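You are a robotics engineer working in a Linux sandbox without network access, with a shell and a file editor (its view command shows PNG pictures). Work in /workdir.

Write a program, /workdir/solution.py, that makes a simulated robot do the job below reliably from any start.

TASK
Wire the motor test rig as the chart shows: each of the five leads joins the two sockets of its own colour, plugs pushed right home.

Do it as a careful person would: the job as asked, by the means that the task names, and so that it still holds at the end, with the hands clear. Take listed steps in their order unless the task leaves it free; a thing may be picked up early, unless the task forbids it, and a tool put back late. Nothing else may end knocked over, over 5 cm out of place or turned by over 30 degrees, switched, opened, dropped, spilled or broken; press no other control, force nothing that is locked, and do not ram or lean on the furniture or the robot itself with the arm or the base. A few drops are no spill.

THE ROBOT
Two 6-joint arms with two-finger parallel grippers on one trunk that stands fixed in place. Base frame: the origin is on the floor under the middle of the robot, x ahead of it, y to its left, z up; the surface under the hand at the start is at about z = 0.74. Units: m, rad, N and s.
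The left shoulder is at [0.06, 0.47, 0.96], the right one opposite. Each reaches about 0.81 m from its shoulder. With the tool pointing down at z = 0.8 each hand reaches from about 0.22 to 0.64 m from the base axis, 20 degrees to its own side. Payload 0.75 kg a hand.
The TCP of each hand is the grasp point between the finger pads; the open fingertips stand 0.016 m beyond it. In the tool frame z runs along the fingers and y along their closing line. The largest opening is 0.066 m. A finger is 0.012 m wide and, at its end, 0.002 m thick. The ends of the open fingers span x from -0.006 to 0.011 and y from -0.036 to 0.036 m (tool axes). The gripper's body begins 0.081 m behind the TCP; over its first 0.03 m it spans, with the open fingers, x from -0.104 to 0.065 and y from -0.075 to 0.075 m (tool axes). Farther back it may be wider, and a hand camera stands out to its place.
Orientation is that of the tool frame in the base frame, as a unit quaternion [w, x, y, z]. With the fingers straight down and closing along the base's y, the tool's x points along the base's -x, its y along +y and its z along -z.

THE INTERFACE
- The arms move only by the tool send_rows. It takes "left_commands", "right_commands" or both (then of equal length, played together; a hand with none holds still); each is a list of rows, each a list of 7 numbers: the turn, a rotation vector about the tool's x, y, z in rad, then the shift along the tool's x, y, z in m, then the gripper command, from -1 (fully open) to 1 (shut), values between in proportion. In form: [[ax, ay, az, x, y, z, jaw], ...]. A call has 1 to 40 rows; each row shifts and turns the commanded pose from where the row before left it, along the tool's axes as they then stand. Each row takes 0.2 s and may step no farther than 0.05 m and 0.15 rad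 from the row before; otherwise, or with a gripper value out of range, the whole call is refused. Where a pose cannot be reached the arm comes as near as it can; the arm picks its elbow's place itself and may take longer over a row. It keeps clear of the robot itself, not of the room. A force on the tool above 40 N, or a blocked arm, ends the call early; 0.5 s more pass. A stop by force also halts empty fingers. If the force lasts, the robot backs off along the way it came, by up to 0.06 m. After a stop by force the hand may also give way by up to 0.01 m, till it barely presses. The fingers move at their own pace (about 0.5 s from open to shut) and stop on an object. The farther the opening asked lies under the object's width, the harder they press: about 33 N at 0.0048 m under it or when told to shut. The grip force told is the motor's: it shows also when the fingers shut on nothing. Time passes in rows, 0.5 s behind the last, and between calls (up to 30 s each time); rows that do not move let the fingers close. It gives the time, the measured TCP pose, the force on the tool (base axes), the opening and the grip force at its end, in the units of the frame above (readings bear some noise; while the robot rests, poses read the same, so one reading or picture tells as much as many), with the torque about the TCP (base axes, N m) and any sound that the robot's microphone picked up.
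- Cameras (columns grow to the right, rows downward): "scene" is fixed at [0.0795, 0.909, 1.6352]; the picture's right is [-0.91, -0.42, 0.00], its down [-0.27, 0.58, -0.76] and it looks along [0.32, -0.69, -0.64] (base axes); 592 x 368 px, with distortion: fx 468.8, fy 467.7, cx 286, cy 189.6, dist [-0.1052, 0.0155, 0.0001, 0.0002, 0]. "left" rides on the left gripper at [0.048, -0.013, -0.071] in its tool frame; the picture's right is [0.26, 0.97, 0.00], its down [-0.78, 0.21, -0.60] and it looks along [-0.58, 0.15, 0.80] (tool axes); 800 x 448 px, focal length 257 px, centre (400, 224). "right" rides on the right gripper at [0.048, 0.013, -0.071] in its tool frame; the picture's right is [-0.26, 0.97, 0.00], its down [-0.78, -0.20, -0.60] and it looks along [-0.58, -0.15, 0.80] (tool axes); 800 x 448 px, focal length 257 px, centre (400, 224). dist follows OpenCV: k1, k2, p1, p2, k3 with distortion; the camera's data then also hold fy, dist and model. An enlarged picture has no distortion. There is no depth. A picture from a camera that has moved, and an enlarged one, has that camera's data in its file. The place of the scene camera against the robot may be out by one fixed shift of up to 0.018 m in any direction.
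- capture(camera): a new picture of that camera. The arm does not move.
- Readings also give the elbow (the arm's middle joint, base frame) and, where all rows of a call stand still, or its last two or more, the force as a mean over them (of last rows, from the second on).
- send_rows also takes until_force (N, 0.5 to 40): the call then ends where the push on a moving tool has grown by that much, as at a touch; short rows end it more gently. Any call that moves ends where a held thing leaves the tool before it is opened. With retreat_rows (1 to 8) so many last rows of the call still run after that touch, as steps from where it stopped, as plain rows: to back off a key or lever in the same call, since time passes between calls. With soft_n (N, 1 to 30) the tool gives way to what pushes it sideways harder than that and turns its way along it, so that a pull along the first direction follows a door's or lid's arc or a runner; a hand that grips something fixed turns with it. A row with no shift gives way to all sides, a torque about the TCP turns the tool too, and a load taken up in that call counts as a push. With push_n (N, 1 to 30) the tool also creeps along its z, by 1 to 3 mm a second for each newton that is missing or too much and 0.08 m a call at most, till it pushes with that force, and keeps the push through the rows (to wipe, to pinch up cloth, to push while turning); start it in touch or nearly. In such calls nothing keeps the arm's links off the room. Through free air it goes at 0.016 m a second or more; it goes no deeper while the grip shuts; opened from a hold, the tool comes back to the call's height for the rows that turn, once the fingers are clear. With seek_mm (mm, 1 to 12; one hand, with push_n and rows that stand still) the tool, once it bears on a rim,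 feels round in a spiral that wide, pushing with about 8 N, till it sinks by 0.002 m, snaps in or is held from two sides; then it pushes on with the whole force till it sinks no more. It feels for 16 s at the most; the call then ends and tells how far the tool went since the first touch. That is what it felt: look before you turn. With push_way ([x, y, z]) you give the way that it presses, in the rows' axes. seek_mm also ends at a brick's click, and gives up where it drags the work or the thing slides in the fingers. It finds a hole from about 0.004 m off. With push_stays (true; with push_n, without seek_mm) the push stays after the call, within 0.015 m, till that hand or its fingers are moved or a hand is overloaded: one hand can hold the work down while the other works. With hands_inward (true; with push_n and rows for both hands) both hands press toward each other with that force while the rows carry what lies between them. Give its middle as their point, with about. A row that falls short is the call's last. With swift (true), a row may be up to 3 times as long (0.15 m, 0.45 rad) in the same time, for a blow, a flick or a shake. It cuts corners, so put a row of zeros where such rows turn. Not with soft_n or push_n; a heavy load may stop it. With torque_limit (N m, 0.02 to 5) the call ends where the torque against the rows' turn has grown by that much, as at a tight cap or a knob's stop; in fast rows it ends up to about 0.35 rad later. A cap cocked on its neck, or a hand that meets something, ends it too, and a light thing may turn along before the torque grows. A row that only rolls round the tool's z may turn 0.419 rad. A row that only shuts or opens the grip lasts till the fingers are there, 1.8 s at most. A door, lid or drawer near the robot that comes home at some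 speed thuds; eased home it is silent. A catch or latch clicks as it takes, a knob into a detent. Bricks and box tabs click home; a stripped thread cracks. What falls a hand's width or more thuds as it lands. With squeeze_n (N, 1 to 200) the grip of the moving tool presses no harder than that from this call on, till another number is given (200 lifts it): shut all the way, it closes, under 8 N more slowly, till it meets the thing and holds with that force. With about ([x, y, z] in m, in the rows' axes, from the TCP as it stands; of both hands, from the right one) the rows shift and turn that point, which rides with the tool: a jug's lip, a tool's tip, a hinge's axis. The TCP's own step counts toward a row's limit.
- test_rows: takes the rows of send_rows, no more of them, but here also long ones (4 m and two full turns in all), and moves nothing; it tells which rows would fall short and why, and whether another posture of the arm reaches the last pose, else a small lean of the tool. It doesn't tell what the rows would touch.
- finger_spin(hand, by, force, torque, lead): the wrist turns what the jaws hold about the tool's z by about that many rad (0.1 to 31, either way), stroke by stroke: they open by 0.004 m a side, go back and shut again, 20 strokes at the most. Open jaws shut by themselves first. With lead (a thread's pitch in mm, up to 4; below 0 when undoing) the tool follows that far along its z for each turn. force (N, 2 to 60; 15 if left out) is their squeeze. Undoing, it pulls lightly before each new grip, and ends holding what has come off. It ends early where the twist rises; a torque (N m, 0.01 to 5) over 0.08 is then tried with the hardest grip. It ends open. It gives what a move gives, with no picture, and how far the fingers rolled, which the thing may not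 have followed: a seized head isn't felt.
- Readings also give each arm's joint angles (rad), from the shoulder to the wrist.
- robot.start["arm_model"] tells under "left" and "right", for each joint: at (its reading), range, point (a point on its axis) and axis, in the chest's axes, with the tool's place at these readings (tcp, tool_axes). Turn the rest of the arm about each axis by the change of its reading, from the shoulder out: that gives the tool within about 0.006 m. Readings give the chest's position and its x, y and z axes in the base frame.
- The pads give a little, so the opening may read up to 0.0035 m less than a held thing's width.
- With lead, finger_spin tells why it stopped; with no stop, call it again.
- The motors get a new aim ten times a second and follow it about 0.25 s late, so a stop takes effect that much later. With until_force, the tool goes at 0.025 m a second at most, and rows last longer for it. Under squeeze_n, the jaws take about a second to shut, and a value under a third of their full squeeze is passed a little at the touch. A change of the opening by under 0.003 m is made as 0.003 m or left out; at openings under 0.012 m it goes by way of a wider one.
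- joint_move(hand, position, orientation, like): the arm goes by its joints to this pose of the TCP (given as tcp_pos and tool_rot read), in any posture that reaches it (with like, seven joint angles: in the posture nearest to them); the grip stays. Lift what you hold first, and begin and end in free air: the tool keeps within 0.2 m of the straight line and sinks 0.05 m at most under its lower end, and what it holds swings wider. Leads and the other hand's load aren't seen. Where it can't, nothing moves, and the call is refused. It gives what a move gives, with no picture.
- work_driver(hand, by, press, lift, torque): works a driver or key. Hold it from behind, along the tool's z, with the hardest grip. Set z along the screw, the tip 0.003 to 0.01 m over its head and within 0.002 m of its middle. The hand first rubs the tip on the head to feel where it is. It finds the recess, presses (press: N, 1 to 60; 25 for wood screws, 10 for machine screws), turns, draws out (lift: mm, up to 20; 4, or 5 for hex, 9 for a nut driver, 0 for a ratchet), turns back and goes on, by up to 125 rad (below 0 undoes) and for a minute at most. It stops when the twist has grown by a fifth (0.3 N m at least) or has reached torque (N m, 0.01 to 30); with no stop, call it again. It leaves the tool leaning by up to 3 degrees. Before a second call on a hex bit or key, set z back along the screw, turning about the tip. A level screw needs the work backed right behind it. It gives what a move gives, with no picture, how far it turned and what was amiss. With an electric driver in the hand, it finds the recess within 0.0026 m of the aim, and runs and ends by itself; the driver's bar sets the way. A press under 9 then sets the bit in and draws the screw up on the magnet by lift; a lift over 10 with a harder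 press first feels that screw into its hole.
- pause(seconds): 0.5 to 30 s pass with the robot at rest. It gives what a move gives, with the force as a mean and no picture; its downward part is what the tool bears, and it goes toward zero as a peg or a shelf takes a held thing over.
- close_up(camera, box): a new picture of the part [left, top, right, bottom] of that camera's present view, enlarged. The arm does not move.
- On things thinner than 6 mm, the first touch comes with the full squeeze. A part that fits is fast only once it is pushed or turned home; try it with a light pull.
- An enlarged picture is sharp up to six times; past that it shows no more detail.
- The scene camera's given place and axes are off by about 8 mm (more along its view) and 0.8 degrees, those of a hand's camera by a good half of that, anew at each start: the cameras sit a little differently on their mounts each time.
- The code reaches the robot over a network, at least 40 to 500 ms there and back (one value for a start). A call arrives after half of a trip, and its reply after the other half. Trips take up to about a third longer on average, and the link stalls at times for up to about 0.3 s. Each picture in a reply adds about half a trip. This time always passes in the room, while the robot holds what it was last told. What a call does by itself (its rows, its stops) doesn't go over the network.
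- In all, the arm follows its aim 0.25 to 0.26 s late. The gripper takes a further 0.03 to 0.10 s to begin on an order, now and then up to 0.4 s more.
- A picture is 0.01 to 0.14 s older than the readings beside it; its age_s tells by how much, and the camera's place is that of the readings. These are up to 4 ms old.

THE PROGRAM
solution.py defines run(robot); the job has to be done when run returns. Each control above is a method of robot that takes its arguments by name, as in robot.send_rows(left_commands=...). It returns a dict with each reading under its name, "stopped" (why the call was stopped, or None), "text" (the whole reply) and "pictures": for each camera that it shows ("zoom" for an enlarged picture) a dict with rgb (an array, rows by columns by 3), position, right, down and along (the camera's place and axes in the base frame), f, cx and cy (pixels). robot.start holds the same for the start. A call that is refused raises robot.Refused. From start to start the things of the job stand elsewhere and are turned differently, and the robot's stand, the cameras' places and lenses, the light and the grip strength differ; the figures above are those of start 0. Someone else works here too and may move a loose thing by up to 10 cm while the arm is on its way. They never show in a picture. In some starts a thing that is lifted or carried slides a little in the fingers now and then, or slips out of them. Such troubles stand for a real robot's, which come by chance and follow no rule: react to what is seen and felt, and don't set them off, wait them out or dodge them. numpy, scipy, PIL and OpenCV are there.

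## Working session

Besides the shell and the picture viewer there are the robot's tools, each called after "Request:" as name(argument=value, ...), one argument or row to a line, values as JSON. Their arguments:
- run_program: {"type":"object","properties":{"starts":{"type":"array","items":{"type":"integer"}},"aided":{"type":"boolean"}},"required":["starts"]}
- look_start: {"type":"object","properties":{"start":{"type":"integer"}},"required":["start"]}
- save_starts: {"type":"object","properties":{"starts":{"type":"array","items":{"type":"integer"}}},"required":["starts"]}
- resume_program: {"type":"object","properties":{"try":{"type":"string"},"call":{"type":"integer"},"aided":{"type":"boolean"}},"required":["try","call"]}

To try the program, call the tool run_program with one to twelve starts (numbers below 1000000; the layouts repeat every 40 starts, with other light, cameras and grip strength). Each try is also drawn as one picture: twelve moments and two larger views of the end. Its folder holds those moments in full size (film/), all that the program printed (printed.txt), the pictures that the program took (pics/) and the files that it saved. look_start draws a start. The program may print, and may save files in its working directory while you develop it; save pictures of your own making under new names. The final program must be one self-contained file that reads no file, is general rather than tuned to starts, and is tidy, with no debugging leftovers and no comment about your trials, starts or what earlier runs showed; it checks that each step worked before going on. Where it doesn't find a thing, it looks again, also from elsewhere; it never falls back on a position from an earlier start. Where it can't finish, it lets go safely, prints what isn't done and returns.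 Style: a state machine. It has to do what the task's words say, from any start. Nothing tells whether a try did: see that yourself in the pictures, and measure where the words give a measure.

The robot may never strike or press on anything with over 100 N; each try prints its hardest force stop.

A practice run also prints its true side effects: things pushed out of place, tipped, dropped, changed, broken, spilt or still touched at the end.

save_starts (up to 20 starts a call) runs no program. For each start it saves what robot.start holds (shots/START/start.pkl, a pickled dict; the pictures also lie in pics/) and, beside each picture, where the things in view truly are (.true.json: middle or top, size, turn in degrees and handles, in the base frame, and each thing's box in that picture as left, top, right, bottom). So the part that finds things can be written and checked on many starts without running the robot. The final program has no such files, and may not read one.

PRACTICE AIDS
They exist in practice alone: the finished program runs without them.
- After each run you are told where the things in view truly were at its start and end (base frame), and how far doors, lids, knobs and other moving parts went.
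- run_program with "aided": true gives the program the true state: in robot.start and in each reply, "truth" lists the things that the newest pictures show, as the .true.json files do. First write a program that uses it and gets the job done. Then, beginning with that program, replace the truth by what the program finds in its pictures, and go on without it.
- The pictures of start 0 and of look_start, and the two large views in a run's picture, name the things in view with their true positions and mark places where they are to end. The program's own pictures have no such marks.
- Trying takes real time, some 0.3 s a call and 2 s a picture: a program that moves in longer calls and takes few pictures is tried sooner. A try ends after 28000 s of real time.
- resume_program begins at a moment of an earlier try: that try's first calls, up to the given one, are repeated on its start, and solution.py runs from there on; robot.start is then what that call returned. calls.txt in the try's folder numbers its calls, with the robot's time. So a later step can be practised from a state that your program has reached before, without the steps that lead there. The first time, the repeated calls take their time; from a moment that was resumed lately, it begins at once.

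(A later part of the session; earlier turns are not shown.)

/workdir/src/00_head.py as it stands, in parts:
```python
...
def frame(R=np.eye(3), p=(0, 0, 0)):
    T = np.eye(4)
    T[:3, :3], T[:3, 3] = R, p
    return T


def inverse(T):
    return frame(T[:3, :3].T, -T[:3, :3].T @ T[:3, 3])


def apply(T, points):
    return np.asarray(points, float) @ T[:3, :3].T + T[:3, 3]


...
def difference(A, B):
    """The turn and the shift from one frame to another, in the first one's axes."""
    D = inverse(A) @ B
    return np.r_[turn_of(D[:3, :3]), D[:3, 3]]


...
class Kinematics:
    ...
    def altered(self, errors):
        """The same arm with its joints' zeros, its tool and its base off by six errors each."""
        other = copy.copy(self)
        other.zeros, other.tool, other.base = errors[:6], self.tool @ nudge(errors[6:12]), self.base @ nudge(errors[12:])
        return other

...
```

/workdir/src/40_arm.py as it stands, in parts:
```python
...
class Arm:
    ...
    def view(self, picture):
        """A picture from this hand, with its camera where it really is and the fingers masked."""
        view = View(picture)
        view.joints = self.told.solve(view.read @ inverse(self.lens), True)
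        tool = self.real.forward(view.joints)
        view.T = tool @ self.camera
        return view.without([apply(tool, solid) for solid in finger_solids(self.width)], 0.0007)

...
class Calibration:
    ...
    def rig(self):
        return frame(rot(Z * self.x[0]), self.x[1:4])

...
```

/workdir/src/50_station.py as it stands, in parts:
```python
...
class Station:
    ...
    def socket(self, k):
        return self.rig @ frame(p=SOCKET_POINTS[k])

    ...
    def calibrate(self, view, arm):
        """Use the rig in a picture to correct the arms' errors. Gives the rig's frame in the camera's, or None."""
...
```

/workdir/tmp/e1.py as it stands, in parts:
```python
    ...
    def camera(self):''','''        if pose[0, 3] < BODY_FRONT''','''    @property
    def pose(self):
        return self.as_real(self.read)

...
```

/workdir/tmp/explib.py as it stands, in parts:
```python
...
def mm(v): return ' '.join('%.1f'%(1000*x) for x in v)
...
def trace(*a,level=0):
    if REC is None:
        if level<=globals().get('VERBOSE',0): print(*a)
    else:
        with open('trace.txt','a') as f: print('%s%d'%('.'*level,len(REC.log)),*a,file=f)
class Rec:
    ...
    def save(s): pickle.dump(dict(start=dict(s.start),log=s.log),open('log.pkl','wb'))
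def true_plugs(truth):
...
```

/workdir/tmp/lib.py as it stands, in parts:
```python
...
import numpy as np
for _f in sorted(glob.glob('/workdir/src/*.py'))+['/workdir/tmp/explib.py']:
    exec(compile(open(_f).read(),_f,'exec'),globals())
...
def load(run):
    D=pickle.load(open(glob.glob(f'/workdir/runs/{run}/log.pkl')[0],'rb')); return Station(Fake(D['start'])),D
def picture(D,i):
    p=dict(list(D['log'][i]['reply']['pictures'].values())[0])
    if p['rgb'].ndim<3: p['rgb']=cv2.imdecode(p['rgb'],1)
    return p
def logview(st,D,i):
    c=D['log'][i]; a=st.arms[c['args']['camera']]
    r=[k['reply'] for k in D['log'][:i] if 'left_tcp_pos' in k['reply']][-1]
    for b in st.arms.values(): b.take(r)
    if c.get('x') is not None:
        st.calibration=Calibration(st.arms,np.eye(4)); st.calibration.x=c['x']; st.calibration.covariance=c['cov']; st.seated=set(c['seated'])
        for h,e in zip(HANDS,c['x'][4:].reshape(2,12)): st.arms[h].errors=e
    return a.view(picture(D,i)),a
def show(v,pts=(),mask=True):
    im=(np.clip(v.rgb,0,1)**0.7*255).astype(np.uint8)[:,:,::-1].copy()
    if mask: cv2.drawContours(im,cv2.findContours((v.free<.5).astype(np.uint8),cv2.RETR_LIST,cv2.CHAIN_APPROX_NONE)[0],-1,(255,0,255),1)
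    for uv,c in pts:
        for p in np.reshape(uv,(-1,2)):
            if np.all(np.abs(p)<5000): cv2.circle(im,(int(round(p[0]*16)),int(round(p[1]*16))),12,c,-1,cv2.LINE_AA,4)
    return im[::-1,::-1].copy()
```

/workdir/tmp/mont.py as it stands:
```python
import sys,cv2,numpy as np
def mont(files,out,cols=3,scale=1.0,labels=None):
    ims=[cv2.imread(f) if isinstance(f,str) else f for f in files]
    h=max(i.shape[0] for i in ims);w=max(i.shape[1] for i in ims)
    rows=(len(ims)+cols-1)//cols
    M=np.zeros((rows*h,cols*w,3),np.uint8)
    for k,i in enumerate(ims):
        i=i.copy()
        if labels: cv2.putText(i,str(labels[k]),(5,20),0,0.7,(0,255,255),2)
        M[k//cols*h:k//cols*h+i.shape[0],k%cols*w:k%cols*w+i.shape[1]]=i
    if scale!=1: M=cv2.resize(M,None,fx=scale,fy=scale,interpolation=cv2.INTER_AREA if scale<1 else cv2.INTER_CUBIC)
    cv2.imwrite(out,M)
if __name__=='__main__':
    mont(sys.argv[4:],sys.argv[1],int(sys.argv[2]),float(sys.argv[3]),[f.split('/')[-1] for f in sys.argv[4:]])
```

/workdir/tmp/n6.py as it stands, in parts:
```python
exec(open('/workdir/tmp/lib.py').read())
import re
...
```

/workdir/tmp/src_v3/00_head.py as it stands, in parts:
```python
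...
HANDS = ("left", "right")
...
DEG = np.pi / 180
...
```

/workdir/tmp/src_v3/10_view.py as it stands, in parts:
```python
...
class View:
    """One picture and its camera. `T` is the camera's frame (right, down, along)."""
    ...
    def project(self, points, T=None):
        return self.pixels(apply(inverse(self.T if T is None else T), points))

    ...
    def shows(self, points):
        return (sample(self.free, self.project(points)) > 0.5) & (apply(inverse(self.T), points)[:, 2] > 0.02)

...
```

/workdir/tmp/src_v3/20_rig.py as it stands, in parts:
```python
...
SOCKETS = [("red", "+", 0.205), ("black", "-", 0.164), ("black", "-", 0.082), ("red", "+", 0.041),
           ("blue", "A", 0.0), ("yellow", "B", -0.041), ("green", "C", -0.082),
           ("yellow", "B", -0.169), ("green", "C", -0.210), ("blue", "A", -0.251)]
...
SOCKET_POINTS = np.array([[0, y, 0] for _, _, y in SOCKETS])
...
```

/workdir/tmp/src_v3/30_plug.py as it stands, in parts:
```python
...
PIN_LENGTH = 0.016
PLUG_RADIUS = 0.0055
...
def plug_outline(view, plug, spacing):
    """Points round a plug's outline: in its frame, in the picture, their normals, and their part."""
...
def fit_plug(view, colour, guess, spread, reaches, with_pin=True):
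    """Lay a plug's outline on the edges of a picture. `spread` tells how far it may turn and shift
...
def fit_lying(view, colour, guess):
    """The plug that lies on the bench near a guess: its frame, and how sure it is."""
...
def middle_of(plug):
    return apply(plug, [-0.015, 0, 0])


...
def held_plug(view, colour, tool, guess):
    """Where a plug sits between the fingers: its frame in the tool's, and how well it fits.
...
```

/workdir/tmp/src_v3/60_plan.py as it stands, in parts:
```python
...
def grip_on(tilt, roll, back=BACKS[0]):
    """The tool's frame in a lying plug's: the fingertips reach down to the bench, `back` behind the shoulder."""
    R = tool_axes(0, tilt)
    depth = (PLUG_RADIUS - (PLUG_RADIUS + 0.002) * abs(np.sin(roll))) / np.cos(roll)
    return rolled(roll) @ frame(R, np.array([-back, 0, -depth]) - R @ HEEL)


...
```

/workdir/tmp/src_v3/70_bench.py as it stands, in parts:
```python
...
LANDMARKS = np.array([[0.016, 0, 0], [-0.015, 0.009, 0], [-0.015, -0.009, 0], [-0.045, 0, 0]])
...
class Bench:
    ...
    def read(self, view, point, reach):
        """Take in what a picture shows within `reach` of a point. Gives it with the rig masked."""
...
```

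```bash
cd /workdir && sed -i "s#sorted(glob.glob('/workdir/src/\*.py'))#sorted(glob.glob(os.environ.get('SRC','/workdir/src')+'/*.py'))#" tmp/lib.py && python3 - <<'E'
s=open('/workdir/tmp/lib.py').read()
s=s.replace("""        for h,e in zip(HANDS,c['x'][4:].reshape(2,12)): st.arms[h].errors=e
""","""        for h,e in zip(HANDS,c['x'][4:].reshape(2,-1)): st.arms[h].real=st.arms[h].told.altered(np.r_[e,np.zeros(6)][:18])
""")
s+='''
def states(run):
    """call index -> (state name, last take line)"""
    out={}; 
    for l in open(f'/workdir/runs/{run}/trace.txt'):
        w=l.split()
        if len(w)==2 and w[0][0]=='.' and w[1].isupper(): out[int(w[0][1:])]=w[1]
    return out
def replay(run,upto=10**9):
    """yield (i,state,st,arm,view,truth) for each enlarged picture, with the calibration made anew"""
    st,D=load(run); S=states(run); state=None; st.D=D
    for i,c in enumerate(D['log'][:upto]):
        state=S.get(i,state)
        if 'left_tcp_pos' in c['reply']:
            for b in st.arms.values(): b.take(c['reply'])
        if c['name'] not in ('capture','close_up'): continue
        a=st.arms[c['args']['camera']]; st.seated=set(c['seated']); v=a.view(picture(D,i))
        if c['name']=='capture': st.seen=st.calibrate(v,a); st.ok=getattr(st,'ok',[])+[st.seen is not None]
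        else: yield i,state,st,a,v,c['reply'].get('truth') or []
def true_rig(D):
    P=[]
    for c in D['log']:
        P+=[(t['name'].split()[0],t['centre']) for t in c['reply'].get('truth') or [] if t['name'].endswith('plug') and abs(t['centre'][2]-0.778)<0.0006]
    x=np.median([p[0] for c,p in P]); ys=np.arange(-0.15,0.16,0.0005)
    m=[sum(min(0.003,min(abs(p[1]-y-s[2]) for s in SOCKETS if s[0]==c)) for c,p in P[::5]) for y in ys]
    return frame(p=[x+0.011,ys[np.argmin(m)],0.778])
'''
open('/workdir/tmp/lib.py','w').write(s)
E
cat > tmp/n7.py <<'E'
exec(open('/workdir/tmp/lib.py').read())
import multiprocessing as mp
cv2.setNumThreads(1)
def one(run):
    out=[]; TR=None
    for i,state,st,a,v,truth in replay(run):
        if TR is None: TR=true_rig(st.D)
        if state not in ('SCAN','TAKE'): continue
        for c,P in true_plugs(truth):
            if P[2,3]>0.747: continue
            G=st.rig@inverse(TR)@P; G[2,3]=st.table+PLUG_RADIUS
            if not v.shows(apply(G,LANDMARKS)).all(): continue
            F,m=fit_lying(v,c,G)
            if m<0.85: continue
            F2,_=fit_plug(v,c,F,[1e-3,0.002,0.05,0.01,0.01,0.01],(0.001,0.0007,0.0005))
            out.append((state=='TAKE',P[0,3]-TR[0,3],*(middle_of(F)-middle_of(G)),(middle_of(F2)-middle_of(G))[2]))
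    return run,np.array(out),np.mean(st.ok),st.calibration.x
runs=sorted(os.path.basename(p) for p in glob.glob('/workdir/runs/'+sys.argv[1]))
with mp.Pool(2) as P: R=P.map(one,runs,1)
print('accepted',np.round([r[2] for r in R],2))
A=np.vstack([r[1] for r in R])
for take in (0,1):
  for lo,hi in ((-0.1,0),(-0.18,-0.1),(-0.4,-0.18)):
    B=A[(A[:,0]==take)&(A[:,1]>lo)&(A[:,1]<hi)][:,2:]
    print('take' if take else 'scan',lo,len(B),'mean',mm(np.median(B,0)),'sd',mm(1.48*np.median(abs(B-np.median(B,0)),0)),'p98',mm(np.percentile(abs(B),98,axis=0)))
E
time (SRC=tmp/src_v3 OMP_NUM_THREADS=1 python3 tmp/n7.py '01[78]_*'; OMP_NUM_THREADS=1 python3 tmp/n7.py '01[78]_*')
```

```text
accepted [0.9  0.98 1.   1.   0.93 0.93 0.91 1.   0.91 1.   1.   0.93 0.91 1.   1.   1.   0.81 0.98 1.   0.91]
scan -0.1 106 mean 0.3 -0.3 -0.2 -0.8 sd 0.7 1.0 0.6 2.0 p98 1.8 3.4 1.2 4.8
scan -0.18 100 mean 0.3 -0.0 -0.3 -1.2 sd 0.8 0.7 0.6 1.9 p98 2.0 1.9 1.7 7.0
scan -0.4 68 mean 0.1 0.2 -0.0 -0.4 sd 0.7 0.8 0.4 1.2 p98 2.2 2.1 0.9 3.6
take -0.1 58 mean -0.1 0.1 0.7 1.1 sd 1.0 1.3 0.5 0.8 p98 2.5 2.7 1.5 2.3
take -0.18 77 mean -0.0 0.1 0.6 0.7 sd 0.6 1.3 0.4 0.7 p98 2.1 1.9 1.4 2.3
take -0.4 63 mean 0.2 0.3 0.7 1.0 sd 0.9 1.5 0.4 0.6 p98 2.1 3.2 1.3 2.2
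accepted [0.9  0.98 1.   1.   0.93 0.98 0.91 1.   0.91 1.   1.   0.91 0.91 1.   0.96 1.   0.81 0.98 1.   0.91]
scan -0.1 107 mean 0.3 -0.1 -0.1 -0.4 sd 0.4 0.6 0.5 1.9 p98 1.2 1.2 1.1 5.1
scan -0.18 100 mean 0.3 0.2 -0.3 -1.2 sd 0.6 0.6 0.5 2.1 p98 1.4 1.7 1.6 6.7
scan -0.4 66 mean 0.0 0.5 -0.2 -1.0 sd 0.6 0.8 0.5 1.2 p98 1.1 2.2 1.2 4.2
take -0.1 58 mean 0.3 0.1 0.7 1.2 sd 0.7 1.6 0.4 0.6 p98 1.8 2.2 1.3 2.4
take -0.18 77 mean 0.2 -0.2 0.4 0.4 sd 0.6 1.4 0.5 0.8 p98 1.4 2.1 1.0 1.6
take -0.4 61 mean 0.7 0.4 0.4 0.5 sd 0.6 1.9 0.5 0.8 p98 1.7 2.4 1.1 2.0
real	1m26.805s
user	2m35.859s
sys	0m3.347s
```

```bash
cd /workdir && cat > tmp/n8.py <<'E'
exec(open('/workdir/tmp/lib.py').read())
import multiprocessing as mp,re
cv2.setNumThreads(1)
def one(run):
    out=[]; L=[l for l in open(f'/workdir/runs/{run}/trace.txt') if l[0]!='.']; info={}
    for n,l in enumerate(L):
        w=l.split()
        if w[1]=='take': col,k,tilt,first=w[2],int(w[7]),float(w[9]),True
        if w[1]=='grip': back=float(w[2])
        if w[1]=='line':
            nxt=L[n+1].split(); nxt2=L[n+2].split()
            info[int(w[0])-1]=(col,k,tilt,back,first,nxt[1],int(nxt[0]),int(nxt2[0]) if 'snap' in L[n+2] and nxt[1]=='in' else None); first=False
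    for i,state,st,a,v,truth in replay(run):
        if i not in info or not info[i][4]: continue
        col,k,tilt,back,_,what,j,snap=info[i]
        before=inverse(grip_on(tilt*DEG,0,back/1000)); held,share=held_plug(v,col,a.pose,before)
        S=st.socket(k) if st.seen is None else a.pose@a.camera@st.seen@frame(p=SOCKET_POINTS[k])
        tips=[]
        for m in (j,snap):
            if m is None: tips+=[np.nan]*3; continue
            a.take(st.D['log'][m-1]['reply']); tips+=list(apply(inverse(S)@a.pose@held,PIN_LENGTH*X))
        out.append((share,what=='MISS',*difference(before,held),*tips,a.side,st.seen is None))
    return np.array(out)
runs=sorted(os.path.basename(p) for p in glob.glob('/workdir/runs/'+sys.argv[1]))
with mp.Pool(2) as P: R=P.map(one,runs,1)
A=np.vstack(R); print(len(A),'low share',(A[:,0]<0.6).sum(),'median',np.median(A[:,0]))
np.save('/workdir/tmp/held_%s.npy'%sys.argv[2],A)
for side in (1,-1):
    B=A[(A[:,0]>0.6)&(A[:,14]==side)]; med=np.nanmedian(B[:,2:14],0); sd=1.48*np.nanmedian(abs(B[:,2:14]-med),0)
    print(side,'held',mm(med[:6]),'| in',mm(med[6:9]),'| snap',mm(med[9:])); print('  sd',mm(sd[:6]),'|',mm(sd[6:9]),'|',mm(sd[9:]))
print('miss tips'); print(np.round(A[A[:,1]==1][:,[8,9,10,14,15]]*[1000,1000,1000,1,1],1).T)
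E
time (SRC=tmp/src_v3 OMP_NUM_THREADS=1 python3 tmp/n8.py '01[78]_*' old; OMP_NUM_THREADS=1 python3 tmp/n8.py '01[78]_*' new)
```

```text
multiprocessing.pool.RemoteTraceback: 
"""
Traceback (most recent call last):
  File "/workdir/tmp/n8.py", line 21, in one
    a.take(st.D['log'][m-1]['reply']); tips+=list(apply(inverse(S)@a.pose@held,PIN_LENGTH*X))
    ~~~~~~^^^^^^^^^^^^^^^^^^^^^^^^^^^
  File "tmp/src_v3/40_arm.py", line 28, in take
    w, x, y, z = reply[self.hand + "_tool_rot"]
                 ~~~~~^^^^^^^^^^^^^^^^^^^^^^^^^
KeyError: 'right_tool_rot'
"""

The above exception was the direct cause of the following exception:

Traceback (most recent call last):
  File "/workdir/tmp/n8.py", line 25, in <module>
    with mp.Pool(2) as P: R=P.map(one,runs,1)
                            ~~~~~^^^^^^^^^^^^
KeyError: 'right_tool_rot'
multiprocessing.pool.RemoteTraceback: 
"""
Traceback (most recent call last):
  File "/workdir/tmp/n8.py", line 21, in one
    a.take(st.D['log'][m-1]['reply']); tips+=list(apply(inverse(S)@a.pose@held,PIN_LENGTH*X))
    ~~~~~~^^^^^^^^^^^^^^^^^^^^^^^^^^^
  File "/workdir/src/40_arm.py", line 27, in take
    w, x, y, z = reply[self.hand + "_tool_rot"]
                 ~~~~~^^^^^^^^^^^^^^^^^^^^^^^^^
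KeyError: 'right_tool_rot'
"""

The above exception was the direct cause of the following exception:

Traceback (most recent call last):
  File "/workdir/tmp/n8.py", line 25, in <module>
    with mp.Pool(2) as P: R=P.map(one,runs,1)
                            ~~~~~^^^^^^^^^^^^
KeyError: 'right_tool_rot'

real	1m17.361s
user	2m24.070s
sys	0m3.531s
```

```bash
cd /workdir && sed -i "s/nxt\[1\],int(nxt\[0\]),int/nxt[1],int(nxt[0]) if nxt[1] in ('in','MISS') else None,int/" tmp/n8.py && time (SRC=tmp/src_v3 OMP_NUM_THREADS=1 python3 tmp/n8.py '01[78]_*' old 2>&1 | tail -20; OMP_NUM_THREADS=1 python3 tmp/n8.py '01[78]_*' new 2>&1 | tail -20)
```

```text
220 low share 11 median 0.8596491228070176
1 held 0.0 14.1 7.0 -0.8 0.3 -0.6 | in 2.7 0.0 0.9 | snap 15.2 0.2 1.3
  sd 0.1 14.8 6.5 1.3 0.3 1.3 | 0.6 0.3 0.4 | 0.7 0.5 0.5
-1 held 0.0 6.1 -6.3 -0.2 0.0 -0.5 | in 2.8 0.0 0.8 | snap 14.9 -0.1 1.2
  sd 0.1 19.0 6.9 1.3 0.4 1.7 | 0.7 0.5 0.5 | 0.8 0.5 0.7
miss tips
[[ -0.3   1.4  -0.9  -0.8  -0.1   0.4  -0.3  -0.   -1.2   1.2  -0.6   0.3   1.9  -3.9  -1.1   0.7   0.6]
 [  0.7   0.3   0.3  -0.2  -0.3  -0.6   0.    0.6  -0.3   0.6  -0.1  -0.3   0.8   1.8  -2.8   0.5   0.3]
 [ -0.5  -1.7  -0.1   0.    0.1   1.   -2.   -0.6  -2.5  -0.2   0.3   0.    0.1 -22.4  -0.7  -0.6   0.2]
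 [ -1.   -1.   -1.    1.    1.    1.    1.   -1.    1.   -1.    1.   -1.   -1.   -1.    1.   -1.   -1. ]
 [  0.    0.    0.    0.    0.    0.    1.    0.    0.    0.    0.    0.    0.    1.    0.    0.    0. ]]
220 low share 5 median 0.8615384615384616
1 held -0.0 9.6 6.3 -1.2 -0.1 -0.2 | in 3.3 0.0 0.8 | snap 15.6 0.1 1.2
  sd 0.0 14.1 5.9 1.7 0.2 1.0 | 0.9 0.3 0.5 | 0.8 0.4 0.5
-1 held 0.0 11.4 -5.4 -1.2 -0.0 -0.0 | in 3.0 0.1 0.8 | snap 15.0 0.1 1.3
  sd 0.0 18.5 7.2 1.1 0.3 1.0 | 0.7 0.4 0.3 | 0.6 0.4 0.6
miss tips
[[ 0.1  2.  -0.2  0.1  0.5  0.8  0.   0.5 -0.5  0.5  0.8  1.2  4.8  3.7 -1.5  0.8  0.4]
 [ 0.9  0.2  0.1 -0.1 -0.2 -0.2  0.1  0.7 -0.3  0.6 -0.1 -0.1  0.6  0.6 -2.8  0.6  0.5]
 [-0.4 -1.8 -0.2 -0.3 -0.1  0.1 -3.1 -0.7 -2.6  0.1 -0.1 -0.  -0.5  0.1 -0.6 -0.5  0.2]
 [-1.  -1.  -1.   1.   1.   1.   1.  -1.   1.  -1.   1.  -1.  -1.  -1.   1.  -1.  -1. ]
 [ 0.   0.   0.   0.   0.   0.   1.   0.   0.   0.   0.   0.   0.   1.   0.   0.   0. ]]
real	1m37.410s
user	2m56.832s
sys	0m3.030s
```

```bash
cd /workdir && cat > tmp/n9.py <<'E'
exec(open('/workdir/tmp/lib.py').read())
import multiprocessing as mp,re
cv2.setNumThreads(1)
def one(run):
    out=[]; TR=None
    for i,state,st,a,v,truth in replay(run):
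        if TR is None: TR=true_rig(st.D)
        if state not in ('CHECK','RELEASE'): continue
        rig=st.rig if st.seen is None else a.pose@a.camera@st.seen
        k=np.argmin(np.linalg.norm(v.project(apply(rig,SOCKET_POINTS-0.02*X))-[400,224],axis=1))
        p=apply(TR,SOCKET_POINTS[k]-0.011*X); t=[np.subtract(t['centre'],p) for t in truth if t['name']==SOCKETS[k][0]+' plug']
        t=min(t,key=np.linalg.norm) if t else None
        out.append(dict(run=run,i=i,state=state,k=k,rig=rig,T=v.T,pic=list(st.D['log'][i]['reply']['pictures'].values())[0],free=cv2.imencode('.png',v.free.astype(np.uint8))[1],true=t,seen=st.seen is not None,seated=st.seated))
    return out
runs=sorted(os.path.basename(p) for p in glob.glob('/workdir/runs/'+sys.argv[1]))
with mp.Pool(2) as P: R=sum(P.map(one,runs,1),[])
pickle.dump(R,open('/workdir/tmp/socks.pkl','wb')); print(len(R))
for r in R:
    if r['true'] is None or abs(r['true'][0])>0.0005 or abs(r['true']).max()>0.0015: print(r['run'],r['i'],r['state'],r['k'],r['true'] is not None and mm(r['true']))
E
time OMP_NUM_THREADS=1 python3 tmp/n9.py '01[678]_*' 2>&1 | tail -50
```

```text
598
016_start2 354 RELEASE 9 -5.0 -0.0 0.0
016_start2 471 CHECK 2 -3.0 -0.0 0.0
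016_start2 491 CHECK 3 -1.0 -0.0 0.0
016_start2 520 CHECK 3 -1.0 -0.0 0.0
016_start3 461 CHECK 0 -1.0 -0.0 0.0
016_start5 424 CHECK 6 -1.0 -0.0 0.0
017_start11 102 RELEASE 5 -8.0 -0.0 -1.0
017_start11 508 RELEASE 8 -12.0 -15.0 -32.0
017_start11 511 CHECK 8 -12.0 -15.0 -32.0
017_start11 514 CHECK 8 -12.0 -15.0 -32.0
017_start11 753 CHECK 7 -1.0 -0.0 0.0
017_start2 432 RELEASE 3 -1.0 -0.0 0.0
017_start2 444 CHECK 3 -1.0 -0.0 0.0
017_start3 115 RELEASE 1 -1.0 1.0 0.0
017_start3 549 CHECK 1 -1.0 1.0 0.0
017_start3 568 CHECK 7 -1.0 -0.0 0.0
018_start10 548 CHECK 8 0.0 128.0 0.0
018_start10 551 CHECK 8 0.0 128.0 0.0
018_start10 554 CHECK 8 0.0 128.0 0.0
018_start15 294 RELEASE 1 -1.0 1.0 0.0
018_start15 489 CHECK 1 -1.0 1.0 0.0
018_start18 810 CHECK 4 -1.0 -1.0 0.0
018_start20 1063 CHECK 4 -1.0 -0.0 0.0
018_start20 1069 CHECK 6 -2.0 -0.0 0.0
018_start9 940 CHECK 6 -2.0 1.0 0.0
018_start9 946 CHECK 8 -1.0 1.0 0.0
018_start9 1186 CHECK 2 -1.0 -0.0 0.0
018_start9 1196 CHECK 6 -2.0 1.0 0.0
real	0m48.202s
user	1m26.833s
sys	0m2.165s
```

```bash
cd /workdir && for s in "017_start2 433" "017_start3 116" "018_start15 295"; do set -- $s; grep -v '^\.' runs/$1/trace.txt | awk -v n=$2 '$1>n-40 && $1<=n' | grep -v sight | cut -c1-170 | tail -4; done; cat > tmp/n10.py <<'E'
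exec(open('/workdir/tmp/lib.py').read())
R=pickle.load(open('/workdir/tmp/socks.pkl','rb'))
def getview(r):
    p=dict(r['pic']); p['rgb']=cv2.imdecode(p['rgb'],1); v=View(p); v.T=r['T']; v.free=cv2.imdecode(r['free'],0).astype(np.float32); return v
E
cat > tmp/n11.py <<'E'
exec(open('/workdir/tmp/n10.py').read())
ims=[];names=[]
for run,i in [('017_start2',444),('017_start3',549),('018_start15',489),('016_start2',471),('018_start20',1069),('018_start9',940),('016_start5',424),('017_start3',568)]:
    r=[r for r in R if r['run']==run and r['i']==i][0]; v=getview(r); S=r['rig']@frame(p=SOCKET_POINTS[r['k']])
    im=show(v,[(plug_outline(v,S,6)[1],(255,0,255))]); c=np.array([800,448])-v.project(apply(S,-0.018*X)).astype(int)
    ims.append(cv2.getRectSubPix(im,(340,400),tuple(map(float,c)))); names.append(run[4:]+' '+mm(r['true'])[:4])
mont(ims,'/workdir/tmp/o.png',4,1,names)
E
python3 tmp/n11.py
```

```text
419   line held -0.7 -0.3 0.3 pitch -1 0.93 roll -16 tip -19.9 -1.1 0.9
425   in -4.2 -0.5 0.5 |-0.4 -0.1 -0.7 |2.5 0.7 0.8 |4.3 0.7 0.7
429   push 7.1/11 10.2/20 14.6/20 snap 14.9 0.5 1.0
433 socket 0.98 0.86 2.0 1.6
99   line held -0.0 0.3 -0.4 pitch -1 0.92 roll 16 tip -19.5 0.1 -1.4
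106   in -3.8 0.0 0.1 |-0.1 -1.0 -0.2 |0.8 -1.0 -0.0 |1.0 -0.7 0.0 |8.8 0.6 1.0
112   push 10.3/22 11.3/27 11.9/24 12.8/34 16.4/27 snap 15.7 0.5 1.4
116 socket 0.97 0.85 0.0 1.2
279   line held -1.2 0.6 0.1 pitch -1 0.91 roll 0 tip -20.3 -0.6 -0.7
286   in -2.7 -0.1 -0.2 |-0.1 0.0 0.1 |2.5 0.3 0.8 |3.9 0.4 0.7
291   push 5.1/11 8.7/17 10.8/25 14.6/21 snap 14.8 0.4 1.0
295 socket 0.97 0.86 0.0 0.5
```

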